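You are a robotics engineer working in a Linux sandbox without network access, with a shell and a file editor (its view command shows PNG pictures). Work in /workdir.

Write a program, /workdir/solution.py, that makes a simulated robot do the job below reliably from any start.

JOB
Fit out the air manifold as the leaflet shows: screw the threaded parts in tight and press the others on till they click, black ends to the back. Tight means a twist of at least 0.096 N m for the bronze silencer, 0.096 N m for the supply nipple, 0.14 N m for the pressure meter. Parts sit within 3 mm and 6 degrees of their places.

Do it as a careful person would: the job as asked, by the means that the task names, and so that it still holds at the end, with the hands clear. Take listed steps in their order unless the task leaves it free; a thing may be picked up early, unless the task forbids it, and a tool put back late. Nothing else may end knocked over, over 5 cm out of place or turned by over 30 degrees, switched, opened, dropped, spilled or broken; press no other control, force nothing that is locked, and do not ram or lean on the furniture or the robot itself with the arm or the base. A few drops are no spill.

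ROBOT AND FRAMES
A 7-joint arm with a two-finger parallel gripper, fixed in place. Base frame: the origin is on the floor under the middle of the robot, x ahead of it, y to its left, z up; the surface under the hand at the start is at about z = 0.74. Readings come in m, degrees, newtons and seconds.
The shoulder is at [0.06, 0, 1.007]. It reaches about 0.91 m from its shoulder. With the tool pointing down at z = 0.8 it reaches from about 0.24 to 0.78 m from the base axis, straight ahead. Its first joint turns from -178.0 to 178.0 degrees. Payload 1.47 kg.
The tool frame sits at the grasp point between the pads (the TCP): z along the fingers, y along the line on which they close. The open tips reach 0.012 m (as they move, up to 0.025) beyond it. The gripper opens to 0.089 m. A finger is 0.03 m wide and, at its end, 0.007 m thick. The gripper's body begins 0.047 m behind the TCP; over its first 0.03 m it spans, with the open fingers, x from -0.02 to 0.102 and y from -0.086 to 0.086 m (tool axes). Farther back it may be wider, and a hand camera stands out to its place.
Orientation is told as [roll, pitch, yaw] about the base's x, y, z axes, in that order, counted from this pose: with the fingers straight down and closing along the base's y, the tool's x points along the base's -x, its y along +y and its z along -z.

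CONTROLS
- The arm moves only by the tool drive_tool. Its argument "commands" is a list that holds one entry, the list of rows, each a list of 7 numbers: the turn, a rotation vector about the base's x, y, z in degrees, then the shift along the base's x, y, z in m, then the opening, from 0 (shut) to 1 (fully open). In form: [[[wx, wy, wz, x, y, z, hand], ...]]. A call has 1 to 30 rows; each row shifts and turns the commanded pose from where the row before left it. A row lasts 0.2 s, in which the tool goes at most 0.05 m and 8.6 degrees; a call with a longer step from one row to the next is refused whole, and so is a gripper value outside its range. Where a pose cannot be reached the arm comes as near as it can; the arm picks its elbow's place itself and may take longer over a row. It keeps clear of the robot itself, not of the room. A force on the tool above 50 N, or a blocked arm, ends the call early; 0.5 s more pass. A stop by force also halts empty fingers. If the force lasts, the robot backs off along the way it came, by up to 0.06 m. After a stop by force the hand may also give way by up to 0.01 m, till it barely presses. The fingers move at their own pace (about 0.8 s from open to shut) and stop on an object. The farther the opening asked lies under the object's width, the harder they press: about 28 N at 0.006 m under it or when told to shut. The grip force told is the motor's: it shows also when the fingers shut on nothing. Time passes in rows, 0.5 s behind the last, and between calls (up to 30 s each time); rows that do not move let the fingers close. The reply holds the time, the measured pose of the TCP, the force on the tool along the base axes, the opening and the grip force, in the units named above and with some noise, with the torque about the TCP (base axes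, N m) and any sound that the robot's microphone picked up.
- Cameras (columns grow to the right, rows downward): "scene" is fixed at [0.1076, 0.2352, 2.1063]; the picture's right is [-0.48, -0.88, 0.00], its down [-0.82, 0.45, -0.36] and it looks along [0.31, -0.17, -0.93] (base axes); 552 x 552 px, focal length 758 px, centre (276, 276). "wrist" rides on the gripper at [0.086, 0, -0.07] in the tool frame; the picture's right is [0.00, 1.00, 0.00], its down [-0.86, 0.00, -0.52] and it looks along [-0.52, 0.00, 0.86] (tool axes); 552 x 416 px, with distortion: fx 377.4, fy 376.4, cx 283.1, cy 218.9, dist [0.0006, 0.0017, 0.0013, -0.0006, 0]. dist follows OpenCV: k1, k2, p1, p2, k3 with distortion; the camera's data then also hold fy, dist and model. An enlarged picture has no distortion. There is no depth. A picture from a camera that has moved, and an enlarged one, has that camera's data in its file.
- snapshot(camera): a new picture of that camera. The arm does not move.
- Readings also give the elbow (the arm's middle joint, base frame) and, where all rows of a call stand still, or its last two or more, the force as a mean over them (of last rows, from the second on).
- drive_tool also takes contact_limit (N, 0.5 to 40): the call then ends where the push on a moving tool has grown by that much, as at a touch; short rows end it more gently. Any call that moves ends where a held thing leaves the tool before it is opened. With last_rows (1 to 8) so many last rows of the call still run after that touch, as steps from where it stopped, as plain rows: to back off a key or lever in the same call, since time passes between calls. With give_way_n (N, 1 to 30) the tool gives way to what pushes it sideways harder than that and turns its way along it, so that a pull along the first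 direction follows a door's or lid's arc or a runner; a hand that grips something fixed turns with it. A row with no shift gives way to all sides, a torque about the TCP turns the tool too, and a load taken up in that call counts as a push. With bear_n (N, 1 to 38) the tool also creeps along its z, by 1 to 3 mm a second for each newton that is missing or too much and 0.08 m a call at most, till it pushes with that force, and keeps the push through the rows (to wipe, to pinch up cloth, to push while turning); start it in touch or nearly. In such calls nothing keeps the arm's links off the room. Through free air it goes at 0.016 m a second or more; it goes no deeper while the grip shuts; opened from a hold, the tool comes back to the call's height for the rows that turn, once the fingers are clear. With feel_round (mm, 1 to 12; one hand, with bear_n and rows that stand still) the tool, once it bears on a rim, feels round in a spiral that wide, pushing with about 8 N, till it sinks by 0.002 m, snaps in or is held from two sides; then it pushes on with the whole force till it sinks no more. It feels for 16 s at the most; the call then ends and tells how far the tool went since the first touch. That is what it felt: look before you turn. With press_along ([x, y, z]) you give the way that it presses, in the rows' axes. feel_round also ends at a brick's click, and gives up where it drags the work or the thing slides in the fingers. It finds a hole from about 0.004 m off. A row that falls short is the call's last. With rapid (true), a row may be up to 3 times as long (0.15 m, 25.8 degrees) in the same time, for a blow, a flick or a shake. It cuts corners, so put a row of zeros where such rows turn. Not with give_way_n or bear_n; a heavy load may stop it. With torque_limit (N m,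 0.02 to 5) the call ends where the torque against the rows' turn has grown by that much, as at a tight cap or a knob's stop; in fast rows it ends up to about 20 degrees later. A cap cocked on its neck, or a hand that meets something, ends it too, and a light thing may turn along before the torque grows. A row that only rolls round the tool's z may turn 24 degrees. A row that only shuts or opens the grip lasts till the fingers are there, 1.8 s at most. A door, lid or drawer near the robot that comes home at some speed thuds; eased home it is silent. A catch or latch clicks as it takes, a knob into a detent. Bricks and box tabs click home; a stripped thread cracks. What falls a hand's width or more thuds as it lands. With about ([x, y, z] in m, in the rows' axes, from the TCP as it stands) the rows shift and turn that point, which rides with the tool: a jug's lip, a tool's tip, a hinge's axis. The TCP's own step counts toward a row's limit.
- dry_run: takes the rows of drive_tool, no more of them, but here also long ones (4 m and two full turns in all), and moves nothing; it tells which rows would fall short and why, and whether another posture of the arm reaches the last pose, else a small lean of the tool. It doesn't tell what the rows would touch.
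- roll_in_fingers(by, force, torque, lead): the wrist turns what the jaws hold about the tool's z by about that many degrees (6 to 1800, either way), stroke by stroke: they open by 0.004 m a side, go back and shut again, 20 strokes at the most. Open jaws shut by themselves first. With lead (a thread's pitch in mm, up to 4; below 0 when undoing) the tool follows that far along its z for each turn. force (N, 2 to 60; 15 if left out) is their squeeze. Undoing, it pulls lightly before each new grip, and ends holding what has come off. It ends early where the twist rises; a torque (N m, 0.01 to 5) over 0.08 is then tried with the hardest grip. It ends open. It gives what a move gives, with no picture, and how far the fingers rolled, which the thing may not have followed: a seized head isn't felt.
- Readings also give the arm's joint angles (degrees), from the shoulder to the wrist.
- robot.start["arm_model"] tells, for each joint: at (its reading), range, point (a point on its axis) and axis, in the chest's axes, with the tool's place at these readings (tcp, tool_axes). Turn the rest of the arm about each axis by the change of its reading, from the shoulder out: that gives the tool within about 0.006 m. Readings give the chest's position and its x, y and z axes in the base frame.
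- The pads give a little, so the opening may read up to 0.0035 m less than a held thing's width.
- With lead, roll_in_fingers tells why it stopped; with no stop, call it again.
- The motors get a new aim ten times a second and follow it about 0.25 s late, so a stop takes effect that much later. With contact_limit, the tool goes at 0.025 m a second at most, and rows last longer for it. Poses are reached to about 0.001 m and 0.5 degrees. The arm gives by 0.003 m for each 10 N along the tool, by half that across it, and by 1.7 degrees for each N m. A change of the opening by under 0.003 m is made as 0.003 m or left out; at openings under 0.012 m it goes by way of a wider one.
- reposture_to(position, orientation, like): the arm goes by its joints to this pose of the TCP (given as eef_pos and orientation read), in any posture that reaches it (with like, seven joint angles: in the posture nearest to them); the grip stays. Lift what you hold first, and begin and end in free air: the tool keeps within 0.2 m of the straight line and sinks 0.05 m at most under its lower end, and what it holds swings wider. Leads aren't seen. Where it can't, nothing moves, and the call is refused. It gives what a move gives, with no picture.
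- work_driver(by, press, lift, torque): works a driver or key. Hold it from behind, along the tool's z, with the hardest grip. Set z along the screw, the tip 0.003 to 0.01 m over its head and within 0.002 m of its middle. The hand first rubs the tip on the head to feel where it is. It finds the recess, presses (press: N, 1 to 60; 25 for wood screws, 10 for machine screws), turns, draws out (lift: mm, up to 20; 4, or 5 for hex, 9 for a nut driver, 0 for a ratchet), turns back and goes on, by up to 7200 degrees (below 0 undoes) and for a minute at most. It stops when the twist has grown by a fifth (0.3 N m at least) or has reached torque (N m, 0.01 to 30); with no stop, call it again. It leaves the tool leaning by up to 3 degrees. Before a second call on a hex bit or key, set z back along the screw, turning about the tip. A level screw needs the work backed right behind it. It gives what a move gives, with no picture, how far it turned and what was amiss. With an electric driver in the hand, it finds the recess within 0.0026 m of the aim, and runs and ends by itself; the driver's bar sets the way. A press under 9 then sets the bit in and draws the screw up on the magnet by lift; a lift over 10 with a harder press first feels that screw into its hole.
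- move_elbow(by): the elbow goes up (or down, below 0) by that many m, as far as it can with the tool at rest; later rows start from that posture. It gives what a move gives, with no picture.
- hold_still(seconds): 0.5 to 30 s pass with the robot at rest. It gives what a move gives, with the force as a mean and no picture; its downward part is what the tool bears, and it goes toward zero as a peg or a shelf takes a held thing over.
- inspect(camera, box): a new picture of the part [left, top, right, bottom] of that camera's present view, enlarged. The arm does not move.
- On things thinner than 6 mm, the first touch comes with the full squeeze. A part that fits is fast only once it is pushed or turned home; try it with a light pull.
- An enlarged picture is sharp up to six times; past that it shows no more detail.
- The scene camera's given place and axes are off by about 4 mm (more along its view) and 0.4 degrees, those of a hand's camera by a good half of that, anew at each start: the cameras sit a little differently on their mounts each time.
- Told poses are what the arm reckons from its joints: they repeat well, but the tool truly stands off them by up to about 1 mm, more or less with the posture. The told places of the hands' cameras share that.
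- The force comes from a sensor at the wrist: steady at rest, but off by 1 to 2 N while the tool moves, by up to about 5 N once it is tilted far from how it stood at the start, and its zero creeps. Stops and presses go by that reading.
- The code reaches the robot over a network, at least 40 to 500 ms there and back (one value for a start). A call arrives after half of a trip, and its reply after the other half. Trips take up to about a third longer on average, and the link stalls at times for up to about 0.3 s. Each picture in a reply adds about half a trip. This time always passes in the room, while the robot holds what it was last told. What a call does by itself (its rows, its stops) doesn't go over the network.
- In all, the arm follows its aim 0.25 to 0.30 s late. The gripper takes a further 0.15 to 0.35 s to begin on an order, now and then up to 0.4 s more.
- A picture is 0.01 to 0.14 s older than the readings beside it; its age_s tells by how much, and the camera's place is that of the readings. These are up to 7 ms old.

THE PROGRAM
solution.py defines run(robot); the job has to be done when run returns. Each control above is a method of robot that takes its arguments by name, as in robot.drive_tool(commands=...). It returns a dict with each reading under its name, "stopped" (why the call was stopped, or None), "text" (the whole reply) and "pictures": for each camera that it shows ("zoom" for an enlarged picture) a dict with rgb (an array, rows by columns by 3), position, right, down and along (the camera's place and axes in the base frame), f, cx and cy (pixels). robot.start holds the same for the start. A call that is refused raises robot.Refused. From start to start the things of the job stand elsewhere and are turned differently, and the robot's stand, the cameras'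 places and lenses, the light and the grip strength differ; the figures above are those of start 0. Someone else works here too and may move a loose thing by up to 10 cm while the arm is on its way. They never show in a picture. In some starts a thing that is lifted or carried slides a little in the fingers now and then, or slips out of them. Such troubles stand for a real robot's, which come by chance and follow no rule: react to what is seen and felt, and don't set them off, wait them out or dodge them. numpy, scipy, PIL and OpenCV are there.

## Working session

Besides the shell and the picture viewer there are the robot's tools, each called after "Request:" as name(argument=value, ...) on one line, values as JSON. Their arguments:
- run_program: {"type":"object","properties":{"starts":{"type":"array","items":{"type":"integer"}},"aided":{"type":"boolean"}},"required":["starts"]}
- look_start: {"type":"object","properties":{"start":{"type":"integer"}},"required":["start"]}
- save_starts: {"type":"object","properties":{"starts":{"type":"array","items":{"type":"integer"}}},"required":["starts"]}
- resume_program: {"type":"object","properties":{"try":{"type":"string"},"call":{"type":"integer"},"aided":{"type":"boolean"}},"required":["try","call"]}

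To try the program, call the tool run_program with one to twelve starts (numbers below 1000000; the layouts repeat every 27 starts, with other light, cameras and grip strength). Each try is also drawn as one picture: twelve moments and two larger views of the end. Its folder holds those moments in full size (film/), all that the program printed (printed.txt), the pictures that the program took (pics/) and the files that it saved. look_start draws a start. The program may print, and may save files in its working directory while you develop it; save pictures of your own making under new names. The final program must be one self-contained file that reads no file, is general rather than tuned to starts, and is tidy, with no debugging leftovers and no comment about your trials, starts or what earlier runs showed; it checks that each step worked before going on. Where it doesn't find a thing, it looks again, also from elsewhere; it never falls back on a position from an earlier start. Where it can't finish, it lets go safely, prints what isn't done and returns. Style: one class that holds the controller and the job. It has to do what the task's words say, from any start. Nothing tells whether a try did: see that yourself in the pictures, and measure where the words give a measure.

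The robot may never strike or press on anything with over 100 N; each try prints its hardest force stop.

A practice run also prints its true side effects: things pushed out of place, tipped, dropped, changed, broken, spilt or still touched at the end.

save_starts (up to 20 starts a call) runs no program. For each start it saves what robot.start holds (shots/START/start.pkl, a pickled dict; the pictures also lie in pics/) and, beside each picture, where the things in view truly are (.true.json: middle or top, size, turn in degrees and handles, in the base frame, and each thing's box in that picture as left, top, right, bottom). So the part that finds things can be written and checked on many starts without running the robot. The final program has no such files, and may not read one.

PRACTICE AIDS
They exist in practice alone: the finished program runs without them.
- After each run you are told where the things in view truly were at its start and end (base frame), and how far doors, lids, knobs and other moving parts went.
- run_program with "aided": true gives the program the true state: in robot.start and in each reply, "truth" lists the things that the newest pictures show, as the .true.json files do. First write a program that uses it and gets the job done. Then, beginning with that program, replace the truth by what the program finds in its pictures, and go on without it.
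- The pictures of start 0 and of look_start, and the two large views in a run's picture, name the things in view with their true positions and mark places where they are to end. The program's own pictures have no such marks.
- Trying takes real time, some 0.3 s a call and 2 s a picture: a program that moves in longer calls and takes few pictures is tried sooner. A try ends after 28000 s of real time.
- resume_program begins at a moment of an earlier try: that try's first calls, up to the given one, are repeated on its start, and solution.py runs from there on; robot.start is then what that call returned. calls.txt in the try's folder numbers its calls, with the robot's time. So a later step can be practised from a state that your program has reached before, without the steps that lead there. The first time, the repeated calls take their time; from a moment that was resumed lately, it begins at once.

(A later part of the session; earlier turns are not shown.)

```bash
cd /workdir/dev; wc -l src/*.py; cat src/a_geom.py
```

```text
  218 src/a_geom.py
  146 src/b_models.py
  338 src/c_vision.py
  168 src/d_plan.py
  870 total
"""Fits out the air manifold: finds each part, stands it up if it lies, and screws or presses it home."""
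from types import SimpleNamespace as Record

import cv2
import numpy as np
from scipy.sparse import csr_matrix
from scipy.spatial import cKDTree
from scipy.spatial.transform import Rotation

MM = 0.001
X, Y, Z = np.eye(3)
FINGERS_DOWN = np.diag([-1.0, 1.0, -1.0])
FULL_OPENING = 0.0889
CAMERA_PLACE = np.array([0.086, 0.0, -0.07])
CAMERA_AXES = np.array([[0.0, 1.0, 0.0], [-0.8548, 0.0, -0.5189], [-0.5189, 0.0, 0.8548]]).T


# ---------------------------------------------------------------- poses (4 x 4, also stacked)

def unit(v):
    return v / np.linalg.norm(v, axis=-1, keepdims=True).clip(1e-9)


def pose(place=(0, 0, 0), axes=np.eye(3)):
    place, axes = np.asarray(place, float), np.asarray(axes, float)
    out = np.zeros(np.broadcast_shapes(place.shape[:-1], axes.shape[:-2]) + (4, 4))
    out[..., :3, :3], out[..., :3, 3], out[..., 3, 3] = axes, place, 1
    return out


def turn(axis, degrees):
    vectors = np.radians(np.asarray(degrees, float))[..., None] * axis
    return pose(axes=Rotation.from_rotvec(vectors).as_matrix())


def inverse(frame):
    axes = np.swapaxes(frame[..., :3, :3], -1, -2)
    return pose(-(axes @ frame[..., :3, 3:])[..., 0], axes)


def carry(frame, points):
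    return np.asarray(points) @ frame[:3, :3].T + frame[:3, 3]


def raised(frame, height):
    return pose(np.multiply.outer(height, Z)) @ frame


def turned_at(point, rotation):
    return pose(point) @ rotation @ pose(-np.asarray(point))


def turn_between(first, second):
    """The rotation vector, in degrees about the base's axes, that leads from one pose to another."""
    return Rotation.from_matrix(second[:3, :3] @ first[:3, :3].T).as_rotvec(degrees=True)


def angle(a, b):
    return np.degrees(np.arccos(np.clip(np.sum(unit(a) * unit(b), axis=-1), -1, 1)))


def axes_along(z, y):
    z = unit(z)
    x = unit(np.cross(y, z))
    return np.stack([x, np.cross(z, x), z], axis=-1)


def nudge(step):
    """A small motion given as three shifts and three turns in radians."""
    step = np.asarray(step)
    return pose(step[..., :3], Rotation.from_rotvec(step[..., 3:]).as_matrix())


# ---------------------------------------------------------------- solids
# A solid is a prism: its frame, and three half sizes plus a radius that rounds it about its z.

def box(x0, x1, y0, y1, z0, z1):
    low, high = np.array([x0, y0, z0]) * MM, np.array([x1, y1, z1]) * MM
    return pose((low + high) / 2)[None], np.append(np.abs(high - low) / 2, 0)[None]


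def rod(diameter, z0, z1, x=0, y=0):
    return pose(np.array([x, y, (z0 + z1) / 2]) * MM)[None], np.array([[0, 0, z1 - z0, diameter]]) * MM / 2


def joined(solids):
    frames, sizes = zip(*solids)
    return np.concatenate(frames, axis=-3), np.concatenate(sizes)


def placed(frame, solids, margin=0.0):
    sizes = solids[1]
    round_ = sizes[:, 3:] > 0
    return frame[..., None, :, :] @ solids[0], sizes + margin * np.where(round_, [0, 0, 1, 1], [1, 1, 1, 0])


def extent(axes, sizes, directions):
    local = directions @ axes
    return (np.abs(local) @ sizes[..., :3, None])[..., 0] + sizes[..., 3:] * np.hypot(local[..., 0], local[..., 1])


def clearance(moving, fixed, enough=0.02):
    """For each of many placings of the moving solids, their least distance to the fixed ones."""
    (frames, sizes), (fixed_frames, fixed_sizes) = moving, fixed
    frames = frames.reshape((-1,) + frames.shape[-3:])
    half, fixed_half = (s[:, :3] + s[:, 3:] * [1, 1, 0] for s in (sizes, fixed_sizes))
    offsets = frames[:, :, None, :3, 3] - fixed_frames[:, :3, 3]
    local = np.einsum('nkmi,mij->nkmj', offsets, fixed_frames[:, :3, :3], optimize=True)
    outside = local - local.clip(-fixed_half, fixed_half)
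    near = np.linalg.norm(outside, axis=-1) < np.linalg.norm(half, axis=1)[:, None] + enough
    n, k, m = np.nonzero(near)
    a, b, offset = frames[n, k, :3, :3], fixed_frames[m, :3, :3], offsets[n, k, m]
    rows_a, rows_b = a.transpose(0, 2, 1), b.transpose(0, 2, 1)
    radial = [offset - r[:, 2] * np.sum(offset * r[:, 2], axis=1, keepdims=True) for r in (rows_a, rows_b)]
    directions = unit(np.concatenate([rows_a, rows_b, np.cross(rows_a[:, :, None], rows_b[:, None]).reshape(-1, 9, 3),
                                      np.stack(radial + [(b @ outside[n, k, m, :, None])[..., 0]], axis=1)], axis=1))
    gaps = (np.abs(directions @ offset[..., None])[..., 0]
            - extent(a, sizes[k], directions) - extent(b, fixed_sizes[m], directions))
    gaps[np.linalg.norm(directions, axis=-1) < 0.5] = -1
    least = np.full(len(frames), enough)
    np.minimum.at(least, n, gaps.max(axis=1))
    return least


def tip_reach(opening):
    """How far the fingertips stand beyond the TCP; the fingers swing forward as they close."""
    return np.sqrt(0.055 ** 2 - (opening / 2 - 0.009) ** 2) - 0.030


def finger_solids(opening, closing_to=None):
    """The fingers and their linkage, with the room that they sweep in closing."""
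    inner = opening if closing_to is None else closing_to
    y0, y1, tip = inner / 2 / MM, opening / 2 / MM, tip_reach(inner) / MM
    return joined(solid for s in (1, -1) for solid in (
        box(-15.5, 15.5, s * y0, s * (y1 + 7), tip - 43, tip),
        box(-9, 9, s * y1, s * (y1 + 14.5), tip - 43, tip - 9.5),
        box(-13, 13, s * y1, s * (y1 + 24), tip - 60, tip - 39),
        box(-11, 11, s * y1, s * (y1 + 42), -100, tip - 54)))


PALM = joined([box(-23, 23, -56, 56, -80, -45), box(-41, 41, -58, 58, -152, -72), box(-62, -35, -26, 26, -140, -82),
               box(68, 118, -20, 20, -108, -56), box(35, 90, -10, 10, -135, -85), rod(104, -320, -150)])


# ---------------------------------------------------------------- the arm

def arm_from(start):
    """The arm's axes in the base frame, and a table of postures that seeds the inverse kinematics."""
    model = start['arm_model']
    chest = pose(start['chest position'], np.transpose(start['chest axes']))
    axes = unit(np.array(model['axis']) @ chest[:3, :3].T)
    low, high = np.radians(model['range']).T
    low, high = np.maximum(low + 0.17, np.radians([-120, -80, -180, 30, -180, -75, -180])), high - 0.17
    high[[0, 3]] = np.radians([120, 160])
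    arm = Record(zero=np.radians(model['at']), low=low, high=high, axes=axes, points=carry(chest, model['point']),
                 cross=np.array([np.cross(np.eye(3), axis) for axis in axes]),
                 tool=chest @ pose(model['tcp'], Rotation.from_matrix(np.transpose(model['tool_axes'])).as_matrix()))
    postures = np.random.default_rng(0).uniform(low, high, (200000, 7)) * [0.8, 1, 0.1, 1, 1, 1, 1]
    tools = np.concatenate([forward(arm, chunk)[0] for chunk in np.split(postures, 20)])
    useful = (tools[:, 2, 2] < 0.2) & (tools[:, 0, 3] > 0.1) & (np.abs(tools[:, 2, 3] - 0.95) < 0.35)
    arm.postures, arm.tree = postures[useful], cKDTree(pose_key(tools[useful]))
    return arm


def pose_key(tools):
    return np.hstack([tools[:, :3, 3], 0.15 * tools[:, :3, 1], 0.3 * tools[:, :3, 2]])


def forward(arm, postures):
    """The tool's pose, and a point and the axis of every joint, for each posture."""
    count = len(postures)
    axes, shift = np.tile(np.eye(3), (count, 1, 1)), np.zeros((count, 3))
    points, directions = np.empty((2, count, 7, 3))
    change = (postures - arm.zero)[:, :, None, None]
    turns = np.eye(3) + np.sin(change) * arm.cross + (1 - np.cos(change)) * (arm.cross @ arm.cross)
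    for j in range(7):
        points[:, j], directions[:, j] = axes @ arm.points[j] + shift, axes @ arm.axes[j]
        axes = axes @ turns[:, j]
        shift = points[:, j] - axes @ arm.points[j]
    return pose(shift, axes) @ arm.tool, points, directions


def follow(arm, goals, postures, rounds=10, relax=0):
    """Postures near the given ones that reach the goals, and whether they do.

    The first `relax` rounds also draw the elbow up and the joints away from their stops."""
    for step in range(rounds):
        tools, points, directions = forward(arm, postures)
        twist = np.cross(tools[:, :3, :3], goals[:, :3, :3], axis=1).sum(axis=2) / 2
        error = np.hstack([goals[:, :3, 3] - tools[:, :3, 3], 0.25 * twist])[..., None]
        columns = np.concatenate([np.cross(directions, tools[:, None, :3, 3] - points), 0.25 * directions], axis=2)
        rows = columns.transpose(0, 2, 1)
        drift = np.zeros_like(postures)
        if step < relax:
            drift -= 0.4 * (postures - postures.clip(arm.low + 0.25, arm.high - 0.25))
            drift[:, 2] -= 0.3 * postures[:, 2]
        damping = (1e-3 if step < relax else 3e-5) * np.eye(6)
        change = (columns @ np.linalg.solve(rows @ columns + damping, error - rows @ drift[..., None]))[..., 0] + drift
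        change *= np.minimum(1, 0.5 / np.abs(change).max(axis=1, keepdims=True).clip(1e-9))
        postures = (postures + change).clip(arm.low, arm.high)
    facing = np.sum(tools[:, :3, :3] * goals[:, :3, :3], axis=(1, 2)) > 2
    return postures, facing & (np.linalg.norm(error[..., 0], axis=1) < 0.0004)


def strain(arm, postures):
    """How awkward postures are: elbow swung aside, joints near their stops, arm stretched or wrist straight."""
    near_stop = np.abs(postures - postures.clip(arm.low + 0.3, arm.high - 0.3)).sum(axis=1)
    return (0.6 * np.abs(postures[:, 2]) + 3 * near_stop + 0.15 * np.abs(postures[:, 4])
            + 4 * (0.45 - np.abs(postures[:, 5])).clip(0) + 0.5 * (postures[:, 5] < 0))


def link_solids(arm, postures):
    """The upper arm, the forearm and the wrist's housing."""
    _, points, directions = forward(arm, postures)
    frames = [pose((points[:, a] + points[:, b]) / 2, axes_along(points[:, b] - points[:, a], directions[:, 3]))
              for a, b in ((1, 3), (3, 5))]
    frames.append(pose(points[:, 5], axes_along(directions[:, 5], directions[:, 4])))
    return np.stack(frames, axis=1), np.array([[0, 0, 0.2, 0.1], [0, 0, 0.175, 0.09], [0, 0, 0.095, 0.06]])
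```

```bash
cd /workdir/dev; cat src/b_models.py
```

```text
from a_geom import *
#---


# ---------------------------------------------------------------- what things look like (sizes in mm)

def turned(colour, diameters, heights, x=0, y=0, sides=20):
    """A convex piece round an upright axis; the diameters are taken over its corners."""
    diameters, heights = np.broadcast_arrays(diameters, heights)
    turns = np.arange(sides) * 2 * np.pi / sides
    circle = np.stack([np.cos(turns), np.sin(turns), 0 * turns], axis=1) / 2
    mean = np.average(diameters[1:] + diameters[:-1], weights=np.diff(heights)) / 2
    return Record(colour=colour, rings=np.array([circle * d + [x, y, z] for d, z in zip(diameters, heights)]) * MM,
                  solid=rod(mean * np.cos(np.pi / sides / 2), heights[0], heights[-1], x, y))


def slab(colour, x0, x1, y0, y1, z0, z1):
    rings = np.array([[[x0, y0, z], [x1, y0, z], [x1, y1, z], [x0, y1, z]] for z in (z0, z1)]) * MM
    return Record(colour=colour, rings=rings, solid=box(x0, x1, y0, y1, z0, z1))


def hole(diameter, x, y, z=0):
    return turned('shade', diameter, (z - 0.05, z + 0.05), x, y, sides=16)


def model(spacing, *pieces):
    """Points along the edges of convex pieces, each with its direction and the two faces that meet there."""
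    samples = []
    for number, piece in enumerate(pieces):
        rings, onward = piece.rings, np.roll(piece.rings, -1, axis=1)
        sides = unit(np.cross(unit(onward - rings)[1:], unit(np.diff(rings, axis=0))))
        up = np.broadcast_to(Z, sides[:1].shape)
        for edges in ((rings, onward, np.concatenate([-up, sides]), np.concatenate([sides, up])),
                      (rings[:-1], rings[1:], sides, np.roll(sides, 1, axis=1))):
            for a, b, face, other in zip(*(part.reshape(-1, 3) for part in edges)):
                length = np.linalg.norm(b - a)
                count = int(length / (spacing * MM) + 1) * (length > 0.4 * MM)
                samples += [[*(a + (b - a) * (k + 0.5) / count), *unit(b - a), *face, *other, length / count, number]
                            for k in range(count)]
    samples = np.array(samples)
    corners = np.concatenate([piece.rings.reshape(-1, 3) for piece in pieces])
    numbers = samples[:, 13].astype(int)
    creased = np.array([piece.colour in ('metal', 'grey') and piece.rings.shape[1] <= 6 for piece in pieces])
    return Record(points=samples[:, :3], tangents=samples[:, 3:6], faces=samples[:, 6:12].reshape(-1, 2, 3),
                  lengths=samples[:, 12], piece=numbers, creased=creased[numbers], corners=corners,
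                  colours=np.array([piece.colour for piece in pieces]), solids=joined(p.solid for p in pieces),
                  middle=(corners.min(axis=0) + corners.max(axis=0)) / 2, size=np.ptp(corners, axis=0).max())


STATIONS = {'red': 63, 'green': 21, 'blue': -21, 'white': -63}
THREADED_HOLES = {'meter': [(-30, 122)], 'silencer': [(37, -110), (-37, -110)], 'nipple': [(0, -141)]}
CAP_STEM = (34, 120)
WIDE_HOLES = [(27, 74), (27, 28), (27, -14), (27, -70)]
NARROW_HOLES = [(-27, 72), (-27, 26), (-27, -20), (-27, -66)]

MANIFOLD = model(
    7, slab('white', -55, 55, -86, 86, -32, 0), slab('metal', -55, 55, -158, -86, -32, 0),
    slab('metal', -55, 55, 86, 152, -32, 0), slab('metal', -62, 62, -181, 175, -36, -32),
    turned('metal', 10, (0, 12), *CAP_STEM, sides=12),
    *[slab(colour, -23, -15, y - 13, y + 13, 0, 0.05) for colour, y in STATIONS.items() if colour != 'white'],
    *[turned('brass', d, (0, 5.5), x, y, sides=12) for y in STATIONS.values() for d, x in ((8.1, 2), (5.1, 38))],
    *[hole(10.4, -38, y) for y in STATIONS.values()],
    *[hole(12.2, x, y) for holes in THREADED_HOLES.values() for x, y in holes])
HOLDER = model(7, slab('white', -50, 50, -96, 96, -18, 0), *[hole(12.9, x, y) for x, y in WIDE_HOLES],
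               *[hole(11, x, y) for x, y in NARROW_HOLES])
LEAFLET = model(15, slab('white', 0, 3, -210, 210, 0, 305))


def thread(colour):
    return turned(colour, (10, 11.5, 11.5), (-9, -8, 0), sides=16)


def valve_model(colour):
    return model(3.5, slab(colour, -31, 31, -12, 12, 0, 29.9), slab('black', 5.5, 30, -10.7, 10.7, 29.9, 47.6),
                 slab('white', -20.1, 20.1, 12, 12.1, 13.4, 24.6), slab('white', -20.1, 20.1, -12.1, -12, 13.4, 24.6),
                 turned('yellow', 6, (29.9, 32), x=-19.7, sides=8), turned('metal', 8, (47.6, 50), x=18, sides=8))


MODELS = dict(
    meter=model(3, turned('black', (37, 40, 40, 37), (9, 10.5, 27.6, 29.1), sides=28),
                turned('white', 35.7, (29.1, 29.2), sides=28), turned('brass', 15, (0, 9), sides=12), thread('brass')),
    silencer=model(2, turned('brass', 22, (0, 11.5), sides=6), turned('brass', (17.4, 13.6, 10.6), (11.5, 34.2, 35.7)),
                   thread('brass')),
    nipple=model(2, turned('metal', 22, (0, 12), sides=6), turned('metal', 12.5, (12, 21), sides=16),
                 turned('metal', 9.2, (21, 26), sides=16), turned('metal', (11, 11, 9), (26, 33.7, 34.7), sides=16),
                 thread('metal')),
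    cap=model(3, turned('orange', (29.8, 29.8, 26.4), (0, 21.8, 24), sides=24), hole(11, 0, 0)),
    red=valve_model('red'), green=valve_model('green'), blue=valve_model('blue'),
    blank=model(3, slab('grey', -31, 31, -12, 12, 0, 17.9), slab('black', 16, 28, -10, 10, 17.9, 18),
                hole(8.6, -18, 0), hole(5.6, 18, 0)),
    fitting=model(2, turned('black', (14, 15.9, 15.9, 14), (0, 1, 15.4, 16.4)), turned('blue', 14, (16.4, 21)),
                  turned('metal', (8.5, 10.1, 10.1), (-9.4, -8.2, 0), sides=16)),
    stopper=model(2, turned('yellow', (13.6, 16, 16, 13.6), (0, 1.2, 16.6, 17.8)),
                  turned('yellow', (7, 10, 10), (-10.2, -8.7, 0), sides=16)))


# ---------------------------------------------------------------- how the parts lie, are held and are fitted

def grip(axis, width, *spans):
    """A way to close the fingers on a part: along that axis, or across a round one, with points for the pads to cover."""
    lines = [np.linspace(low, high, 1 if low == high else 5 if axis is not None else 8) for low, high in spans]
    points = np.array(np.meshgrid(*lines)).reshape(3, -1).T * MM
    return Record(axis=axis, width=width * MM, points=points, centre=points.mean(axis=0))


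def kind(name, patch, rests, grips, stem=0, torque=None):
    """A kind of part. `patch` is the colour to look out for, with its radius and its height on the part."""
    shape, (colour, radius, height) = MODELS[name], patch
    rests = raised(np.array(rests), -(np.array(rests)[:, 2, :3] @ shape.corners.T).min(axis=1))
    return Record(name=name, shape=shape, colour=colour, radius=radius * MM, anchor=height * MM * Z, rests=rests,
                  grips=grips, round=grips[0].axis is None, stem=stem * MM, torque=torque)


def round_kind(name, patch, tilts, diameter, band, top, stem=0, torque=None):
    middle = (top - stem) / 2
    grips = [grip(None, diameter, (0, 0), (0, 0), band), grip(Z, top + stem, (-3, 3), (-3, 3), (middle, middle))]
    return kind(name, patch, [turn(Y, tilt) @ turn(Z, 30) for tilt in tilts], grips, stem, torque)


def block_kind(name, patch, height, more_rests=()):
    rests = [turn(X, roll) for roll in (0, 90, -90, 180)] + [turn(Y, 90), turn(Y, -90), *more_rests]
    return kind(name, patch, rests, [grip(Y, 24, (-14, 14), (0, 0), (3, height - 3)),
                                     grip(X, 62, (0, 0), (-9, 9), (3, height - 3))])


KINDS = {part.name: part for part in (
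    *[block_kind(colour, (colour, 9, 16), 30, [turn(Y, -25) @ turn(X, 180)]) for colour in ('red', 'green', 'blue')],
    round_kind('cap', ('orange', 9, 12), (0, 90, 180), 30, (2, 22), 24),
    round_kind('silencer', ('brass', 6, 13), (97, 180), 22, (0.5, 11.5), 36, stem=9, torque=0.096),
    round_kind('stopper', ('yellow', 5, 7), (90, 180), 16, (1, 17), 18, stem=10),
    round_kind('fitting', ('blue', 2.2, 18), (90, 180), 16, (1, 16), 21, stem=10),
    round_kind('meter', ('grey', 11, 19), (0, 53, 90, 180), 40, (10, 28), 29, stem=9, torque=0.14),
    block_kind('blank', ('white', 8, 9), 18),
    round_kind('nipple', ('grey', 4, 9), (90, 180), 22, (0.5, 11.5), 35, stem=9, torque=0.096))}

STEPS = [(name, *place) for name, places in THREADED_HOLES.items() for place in places] + [('cap', *CAP_STEM)] + [
    ('blank' if colour == 'white' else colour, 20, y) for colour, y in STATIONS.items()] + [
    ('stopper' if colour == 'white' else 'fitting', -38, y) for colour, y in STATIONS.items()]

MANIFOLD_SOLIDS = joined([box(-55, 55, -158, 152, -36, 0), box(-62, 62, -181, 175, -36, -32), rod(10, 0, 12, *CAP_STEM),
                          *[rod(10, -32, -29, x, y) for x in (-52, 52) for y in (-171, 165)],
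                          box(-3, 41, -68, 68, 0, 7)])
HOLDER_SOLIDS = box(-50, 50, -96, 96, -18, 0)
LEAFLET_LEAN = turn(Y, 29)
LEAFLET_SOLIDS = joined([placed(LEAFLET_LEAN, box(-2, 20, -212, 212, 0, 307)), box(70, 200, -212, 212, 0, 110),
                         box(130, 170, -212, 212, 0, 220)])
```

```bash
cd /workdir/dev; cat src/c_vision.py
```

```text
from b_models import *
#---


# ---------------------------------------------------------------- pictures

MAT_COLOUR = np.array([70.0, 84.0, 75.0])
HUES = dict(red=(2, 14, 0.17), orange=(34, 12, 0.22), brass=(66, 26, 0.2), yellow=(77, 14, 0.4),
            green=(142, 16, 0.31), blue=(245, 28, 0.15))
CUBE = np.array(np.meshgrid([-1, 1], [-1, 1], [-1, 1])).reshape(3, -1).T
NOTHING = np.zeros((0, 4, 4)), np.zeros((0, 4))


def ramp(values, zero, one):
    return np.clip((values - zero) / (one - zero), 0, 1)


def tones(rgb):
    """Brightness, redness and yellowness."""
    red, green, blue = np.moveaxis(rgb, -1, 0)
    value = np.maximum(np.maximum(red, green), blue)
    return value, (red - green) / (value + 12), (green - blue) / (value + 12)


def likeness(colour, rgb):
    """From 0 to 1, how well pixels pass for a colour."""
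    value, a, b = tones(rgb)
    strength = np.hypot(a, b)
    if colour in HUES:
        hue, width, least = HUES[colour]
        off = np.abs((np.degrees(np.arctan2(b, a)) - hue + 180) % 360 - 180)
        return ramp(off, 1.5 * width, width) * ramp(strength, 0.75 * least, 1.25 * least)
    if colour == 'mat':
        return ramp(-a, 0.04, 0.08) * ramp(b, -0.08, -0.02)
    neutral = ramp(strength, 0.2, 0.12) * ramp(-a, 0.11, 0.05)
    if colour == 'white':
        return neutral * ramp(value, 65, 115)
    if colour == 'black':
        return np.maximum(neutral * ramp(value, 105, 70), ramp(value, 28, 18))
    return neutral if colour == 'grey' else np.maximum(neutral, 0.6 * ramp(strength, 0.4, 0.3))


def contrast(colour, inner, outer):
    """How much two sets of pixels differ, for an edge with that colour on its inner side."""
    red, green, blue = np.moveaxis(outer - inner, -1, 0)
    light = (red + green + blue) / 3
    change = np.sqrt(0.3 * light ** 2 + 2 * (red - green) ** 2 + (green - blue) ** 2)
    return change * (light > 0) if colour == 'shade' else change


def edge_evidence(colour, inner, outer):
    level = (tones(inner)[0] + tones(outer)[0]) / 2
    alike = 0 if colour in ('shade', 'metal', 'grey') else likeness(colour, outer)
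    return likeness(colour, inner) * (1 - 0.5 * alike) * ramp(contrast(colour, inner, outer) / (level + 20), 0.03, 0.16)


def mat_gains(pictures):
    """The factors that give the bench mat, which fills most of a wide picture, its usual colour."""
    pixels = np.concatenate([picture['rgb'][::4, ::4].reshape(-1, 3) for picture in pictures]).astype(float)
    return MAT_COLOUR / np.median(pixels[pixels[:, 1] > 1.08 * pixels[:, 0]], axis=0)


def view_of(picture, gains, mount=np.eye(4), hand=None):
    """A picture with its camera; `mount` corrects the camera's told place and `hand` is what blocks its sight."""
    axes = Rotation.from_matrix(np.transpose([picture['right'], picture['down'], picture['along']])).as_matrix()
    focal, centre = np.array([picture['f'], picture.get('fy', picture['f'])]), np.array([picture['cx'], picture['cy']]) - 0.5
    rgb = picture['rgb']
    if picture.get('dist') is not None:
        matrix = np.array([[focal[0], 0, centre[0]], [0, focal[1], centre[1]], [0, 0, 1]])
        rgb = cv2.undistort(rgb, matrix, np.array(picture['dist']))
    rgb = cv2.GaussianBlur(np.float32(rgb * gains), (0, 0), 0.7)
    return Record(rgb=rgb, frame=pose(picture['position'], axes) @ mount, focal=focal, centre=centre, hand=hand)


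def project(view, points):
    local = (points - view.frame[:3, 3]) @ view.frame[:3, :3]
    return local[..., :2] / local[..., 2:].clip(0.01) * view.focal + view.centre


def rays(view, pixels):
    flat = (pixels - view.centre) / view.focal
    return np.concatenate([flat, np.ones_like(flat[..., :1])], axis=-1) @ view.frame[:3, :3].T


def on_level(view, pixel, heights):
    ray = rays(view, np.asarray(pixel, float))
    return view.frame[:3, 3] + ray * ((heights - view.frame[2, 3]) / ray[..., 2])[..., None]


def in_picture(view, pixels, border=2):
    return np.all((pixels > border) & (pixels < np.array(view.rgb.shape[1::-1]) - 1 - border), axis=-1)


def first_hits(eyes, points, solids):
    """How far in front of each point the line of sight enters each solid; minus infinity where it misses it."""
    frames, sizes = solids
    axes = np.float32(frames[:, :3, :3].transpose(1, 2, 0).reshape(3, -1))
    start = (np.float32(points) @ axes).reshape(len(points), 3, -1) - np.float32(inverse(frames)[:, :3, 3].T * -1)
    way = (np.float32(unit(points - eyes)) @ axes).reshape(start.shape) + np.float32(1e-9)
    half, radius = np.float32(sizes[:, :3] + sizes[:, 3:] * [1, 1, 0]).T, np.float32(sizes[:, 3])
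    middle, span = -start / way, half / np.abs(way)
    enter, leave = (middle - span).max(axis=1), (middle + span).min(axis=1)
    flat = way[:, 0] ** 2 + way[:, 1] ** 2
    middle = -(start[:, 0] * way[:, 0] + start[:, 1] * way[:, 1]) / flat
    square = middle ** 2 - (start[:, 0] ** 2 + start[:, 1] ** 2 - radius ** 2) / flat
    span = np.where(radius > 0, np.sqrt(square.clip(0)), np.inf)
    enter, leave = np.maximum(enter, middle - span), np.minimum(leave, middle + span)
    return np.where(enter < leave, -enter, -np.inf)


def in_sight(view, points, others=None):
    """Which points lie in the picture, with neither the hand nor the other solids before them."""
    seen = in_picture(view, project(view, points))
    for solids in (view.hand, others):
        if solids is not None and seen.any():
            seen[seen] = first_hits(view.frame[:3, 3], points[seen], solids).max(axis=1) < 0.7 * MM
    return seen


def outline(shape, frames, view):
    """For each pose of a model, the edge points that show as a border of their colour.

    Returns the pose's and the point's number, the point in the base frame, and the direction out of its piece."""
    eyes = (inverse(frames) @ view.frame[:, 3])[:, :3]
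    facing = [eyes @ face.T > np.sum(face * shape.points, axis=1) for face in shape.faces.transpose(1, 0, 2)]
    crease = facing[0] & facing[1] & shape.creased
    which, index = np.nonzero((facing[0] != facing[1]) | crease)
    points, own = shape.points[index], shape.piece[index]
    out = unit(np.cross(points - eyes[which], shape.tangents[index]))
    out[np.sum(out * shape.faces[index].sum(axis=1), axis=1) < 0] *= -1
    hits = first_hits(eyes[which], points + 0.3 * MM * out, shape.solids)
    hits[np.arange(len(own)), own] = -np.inf
    merges = (shape.colours[:, None] == shape.colours)[own] & (hits > -np.inf) & ~shape.creased[index, None]
    keep = ~np.any(merges | (hits > 1.2 * MM), axis=1)
    which, axes = which[keep], frames[which[keep], :3, :3]
    return which, index[keep], (axes @ points[keep, :, None])[..., 0] + frames[which, :3, 3], (axes @ out[keep, :, None])[..., 0]


def sample(rgb, pixels):
    return cv2.remap(rgb, *np.float32(np.moveaxis(pixels, -1, 0)), cv2.INTER_LINEAR, borderMode=cv2.BORDER_REPLICATE)


def find_edges(shape, frame, view, reach, others=None):
    """Looks across the model's outline, up to `reach` either way, for the edges that the picture shows."""
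    _, index, points, out = outline(shape, frame[None], view)
    seen = in_sight(view, points, others)
    if seen.sum() < 5:
        return None
    index, points, out = index[seen], points[seen], out[seen]
    pixel = np.linalg.norm(points - view.frame[:3, 3], axis=1) / view.focal[0]
    pitch = np.maximum(reach / 6, 0.6 * pixel)
    steps = np.arange(-9, 10)
    profile = sample(view.rgb, project(view, points[:, None] + (pitch[:, None] * steps)[..., None] * out[:, None]))
    evidence, slope = np.zeros((2, len(points), 13))
    colours = shape.colours[shape.piece[index]]
    for colour in set(colours):
        rows = profile[colours == colour]
        evidence[colours == colour] = edge_evidence(colour, rows[:, :-6], rows[:, 6:])
        slope[colours == colour] = contrast(colour, rows[:, 2:-4], rows[:, 4:-2])
    inner = slope[:, 1:-1]
    peaks = (inner >= slope[:, :-2]) & (inner > slope[:, 2:])
    merit = peaks * evidence[:, 1:-1] * np.sqrt(inner / slope.max(axis=1, keepdims=True).clip(1e-6))
    best = (merit * np.exp(-(steps[4:-4] / 6) ** 2)).argmax(axis=1)
    before, top, after = (slope[np.arange(len(points)), best + k] for k in range(3))
    offsets = (best - 5 + (0.5 * (after - before) / (2 * top - before - after).clip(1e-6)).clip(-0.5, 0.5)) * pitch
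    return Record(points=points, out=out, offsets=offsets, pitch=pitch, index=index,
                  merit=merit[np.arange(len(points)), best], lengths=shape.lengths[index])


def fit(shape, frame, views, spread, reaches=(3, 2, 1.2, 0.8), axes=np.eye(3), others=None, calibrate=False):
    """Moves a model till its outline lies on the pictures' edges.

    `spread` tells how far it may be off along and about the given axes (mm, degrees). With `calibrate` the
    camera's mount is corrected as well. Returns the pose, the share of the outline that is confirmed, the
    confirmed length less a charge for the rest, and the mount's correction."""
    units = np.repeat([MM, np.radians(1)], 3)
    prior = (np.append(spread, np.repeat([3, 0.4], 3) if calibrate else np.full(6, 1e-4)) * np.tile(units, 2)) ** -2.0
    total, mount, share, gain = np.zeros(12), np.eye(4), 0.0, 0.0
    for reach in reaches:
        centre, rows, found = carry(frame, shape.middle), [], []
        for view in views:
            view = Record(**{**vars(view), 'frame': view.frame @ mount})
            edges = find_edges(shape, frame, view, reach * MM, others)
            if edges:
                found.append(edges)
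                rows.append(np.hstack([edges.out @ axes, np.cross(edges.points - centre, edges.out) @ axes,
                                       -edges.out @ view.frame[:3, :3], np.zeros_like(edges.out)]))
                rows[-1][:, 9:] = -np.cross(edges.points - view.frame[:3, 3], edges.out) @ view.frame[:3, :3]
        if not found:
            break
        rows = np.concatenate(rows)
        offsets, pitch, merit, lengths = (np.concatenate([getattr(edges, name) for edges in found])
                                          for name in ('offsets', 'pitch', 'merit', 'lengths'))
        weights = merit / (pitch + 0.1 * MM) ** 2 * min(1, 30 * len(found) / len(rows))
        step = np.zeros(12)
        for scale in (4, 2.5, 1.5, 1.5):
            robust = weights / (1 + ((offsets - rows @ step) / (scale * pitch)) ** 2) ** 2
            step = np.linalg.solve(rows.T @ (rows * robust[:, None]) + np.diag(prior),
                                   rows.T @ (robust * offsets) - prior * total)
        total += step
        about = pose(centre, axes)
        frame, mount = about @ nudge(step[:6]) @ inverse(about) @ frame, mount @ nudge(step[6:])
        confirmed = ramp(merit, 0.1, 0.5) * ramp(np.abs(offsets - rows @ step) / np.maximum(pitch, 0.25 * MM), 3, 1.5)
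        share, gain = confirmed @ lengths / lengths.sum(), (confirmed - 0.35) @ lengths
    return Record(frame=frame, share=share, gain=gain, mount=mount)


def guesses(shape, frames, view, slack, count=3):
    """The likeliest few of many poses of a model, each moved level by up to `slack` to where it suits best."""
    middle = carry(frames[0], shape.middle)
    scale = view.focal[0] / np.linalg.norm(middle - view.frame[:3, 3])
    step = max(1.0, 0.025 * shape.size * scale)
    play = int(slack * scale / step + 1)
    half = int(1.1 * shape.size * scale / step) + play
    corner = project(view, middle) - half * step
    blurred = cv2.blur(view.rgb, (int(step) | 1,) * 2)
    grid = np.moveaxis(np.mgrid[:2 * half + 1, :2 * half + 1][::-1], 0, -1) * step + corner
    shifted = np.array([sample(blurred, grid + 1.5 * step * np.array([np.cos(way), np.sin(way)]))
                        for way in np.arange(12) * np.pi / 6])
    seen = in_sight(view, on_level(view, grid[::3, ::3].reshape(-1, 2), middle[2])).reshape(len(grid[::3]), -1)
    seen = cv2.resize(np.float32(seen), grid.shape[:2], interpolation=cv2.INTER_NEAREST)
    names, numbers = np.unique(shape.colours, return_inverse=True)
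    maps = np.array([(edge_evidence(name, np.roll(shifted, 6, axis=0), shifted) - 0.35) * seen for name in names], np.float32)
    windows = np.lib.stride_tricks.sliding_window_view(maps, (2 * play + 1,) * 2, axis=(2, 3))
    which, index, points, out = outline(shape, frames, view)
    pixels = project(view, points)
    across = project(view, points + MM * out) - pixels
    way = np.rint(np.arctan2(across[:, 1], across[:, 0]) * 6 / np.pi).astype(int) % 12
    column, row = np.rint((pixels - corner) / step - play).astype(int).clip(0, windows.shape[2] - 1).T
    votes = windows[numbers[shape.piece[index]], way, row, column].reshape(len(which), -1)
    scores = csr_matrix((np.float32(shape.lengths[index]), (which, np.arange(len(which)))), (len(frames), len(which))) @ votes
    chosen = []
    for k in np.argsort(-scores.max(axis=1)):
        if all(np.abs(frames[k, :3, :3] - other[:3, :3]).max() > 0.4 for other in chosen):
            centre = carry(frames[k], shape.middle)
            shift = (np.array(divmod(scores[k].argmax(), 2 * play + 1))[::-1] - play) * step
            chosen.append(pose(on_level(view, project(view, centre) + shift, centre[2]) - centre) @ frames[k])
            if len(chosen) == count:
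                break
    return chosen


def spots(view, colour, radius, level, others=None):
    """The pixels at the middle of patches of a colour that are at least about that large, off the known solids."""
    size = radius * view.focal[0] / np.linalg.norm(on_level(view, view.centre, level) - view.frame[:3, 3])
    shrink = max(1.0, size / 2.5)
    small = cv2.resize(view.rgb, None, fx=1 / shrink, fy=1 / shrink, interpolation=cv2.INTER_AREA)
    mask = np.float32(likeness(colour, small))
    for frame, sizes in zip(*joined([solids for solids in (view.hand, others) if solids is not None] + [NOTHING])):
        corners = carry(frame, CUBE * (sizes[:3] + sizes[3] * np.array([0.9, 0.9, 0])))
        if np.any((corners - view.frame[:3, 3]) @ view.frame[:3, 2] > 0.02):
            cv2.fillConvexPoly(mask, cv2.convexHull(np.int32(project(view, corners) / shrink)), 0)
    cover = sum(weight * cv2.GaussianBlur(mask, (0, 0), width * size / shrink, borderType=cv2.BORDER_CONSTANT)
                for weight, width in ((1, 0.8), (0.3, 2)))
    rows, columns = np.nonzero((cover > 0.42) & (cover == cv2.dilate(cover, np.ones((9, 9)))))
    pixels = (np.stack([columns, rows], axis=1)[np.argsort(-cover[rows, columns])] + 0.5) * shrink - 0.5
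    apart = [k for k, pixel in enumerate(pixels) if np.all(np.linalg.norm(pixels[:k] - pixel, axis=1) > 1.5 * size)]
    return pixels[apart]


def poses_at(view, pixel, rests, anchor, yaw_step):
    """The resting poses, turned every way, with the anchor point where that pixel shows it."""
    frames = (turn(Z, np.arange(0, 360, yaw_step))[:, None] @ rests).reshape(-1, 4, 4)
    anchors = (frames @ np.append(anchor, 1))[:, :3]
    return pose(on_level(view, pixel, anchors[:, 2]) - anchors) @ frames


def find_fixture(shape, views, rest, colour, radius, anchor, slack):
    """The best match for a large thing that stands on the bench."""
    fits, coarse = [], shape.size / MM / 25
    for view in views:
        for pixel in spots(view, colour, radius, carry(rest, anchor)[2])[:5]:
            if within_reach(on_level(view, pixel, carry(rest, anchor)[2]), 1.2):
                rough = guesses(shape, poses_at(view, pixel, rest[None], anchor, 4), view, slack, 1)[0]
                frames = poses_at(view, project(view, carry(rough, anchor)), rest[None], anchor, 4)
                fits += [fit(shape, frame, [view], (30, 30, 3, 0.3, 0.3, 8), (coarse, coarse / 2, 3))
                         for frame in guesses(shape, frames, view, slack / 3, 2)]
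    fits = [fit(shape, found.frame, views, (9, 9, 5, 0.3, 0.3, 3), (9, 6, 4))
            for found in sorted(fits, key=lambda found: -found.gain)[:4]]
    return max(fits, key=lambda found: found.gain, default=None)


def within_reach(point, distance=1.0):
    return point[0] > 0.15 and np.hypot(point[0], point[1]) < distance


def match_part(kind, view, pixel, level, others):
    """The best few fits of a part that rests on that level, about where the pixel shows it."""
    frames = poses_at(view, pixel, raised(kind.rests, level), kind.anchor, 7.5)
    return [fit(kind.shape, frame, [view], (4, 4, 1, 2, 2, 6), (3, 1.5, 1), others=others)
            for frame in guesses(kind.shape, frames, view, 0.4 * kind.shape.size)]


def bench_outline(views, level):
    """The polygon round all that the pictures show of the bench mat."""
    points = []
    for view in views:
        mask = cv2.erode(np.uint8(likeness('mat', cv2.blur(view.rgb, (5, 5))) > 0.9), np.ones((7, 7)))
        patches = cv2.findContours(mask, cv2.RETR_EXTERNAL, cv2.CHAIN_APPROX_SIMPLE)[0]
        if patches:
            points.append(on_level(view, max(patches, key=cv2.contourArea)[:, 0], level))
    return cv2.convexHull(np.float32(np.concatenate(points)[:, :2]))


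def inside(polygon, point):
    return cv2.pointPolygonTest(polygon, (float(point[0]), float(point[1])), True)


def find_parts(kinds, views, level, bench, others):
    """The parts of these kinds that the pictures show on the bench, apart from the known solids."""
    found, known = [], placed(np.eye(4), others, 2 * MM)
    for kind in kinds:
        for view in views:
            masked = known
            for pixel in spots(view, kind.colour, kind.radius, level + 0.01, known):
                point = on_level(view, pixel, level + 0.012)
                if within_reach(point) and inside(bench, point) > 0.02 and (
                        masked is known or in_sight(view, point[None], known)[0]):
                    best = max(match_part(kind, view, pixel, level, others), key=lambda match: match.gain)
                    solids = placed(best.frame, kind.shape.solids)
                    if best.gain > 0.3 * kind.shape.size and clearance(solids, others)[0] > -6 * MM:
                        overall = fit(kind.shape, best.frame, views, (2, 2, 1, 1, 1, 3), (2, 1.5), others=others)
                        found.append(Record(kind=kind, frame=best.frame, gain=best.gain + overall.gain))
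                        if best.share > 0.75 and best.gain > 1.4 * kind.shape.size:
                            known = joined([known, solids])
    return found


def distinct(found, wanted):
    """The matches that explain the most, no two in the same room and no more of a kind than are wanted."""
    kept, wanted = [], list(wanted)
    for match in sorted(found, key=lambda match: -match.gain):
        solids = placed(match.frame, match.kind.shape.solids)
        if match.kind.name in wanted and all(
                clearance(solids, placed(other.frame, other.kind.shape.solids))[0] > -4 * MM for other in kept):
            kept.append(match)
            wanted.remove(match.kind.name)
    return kept
```

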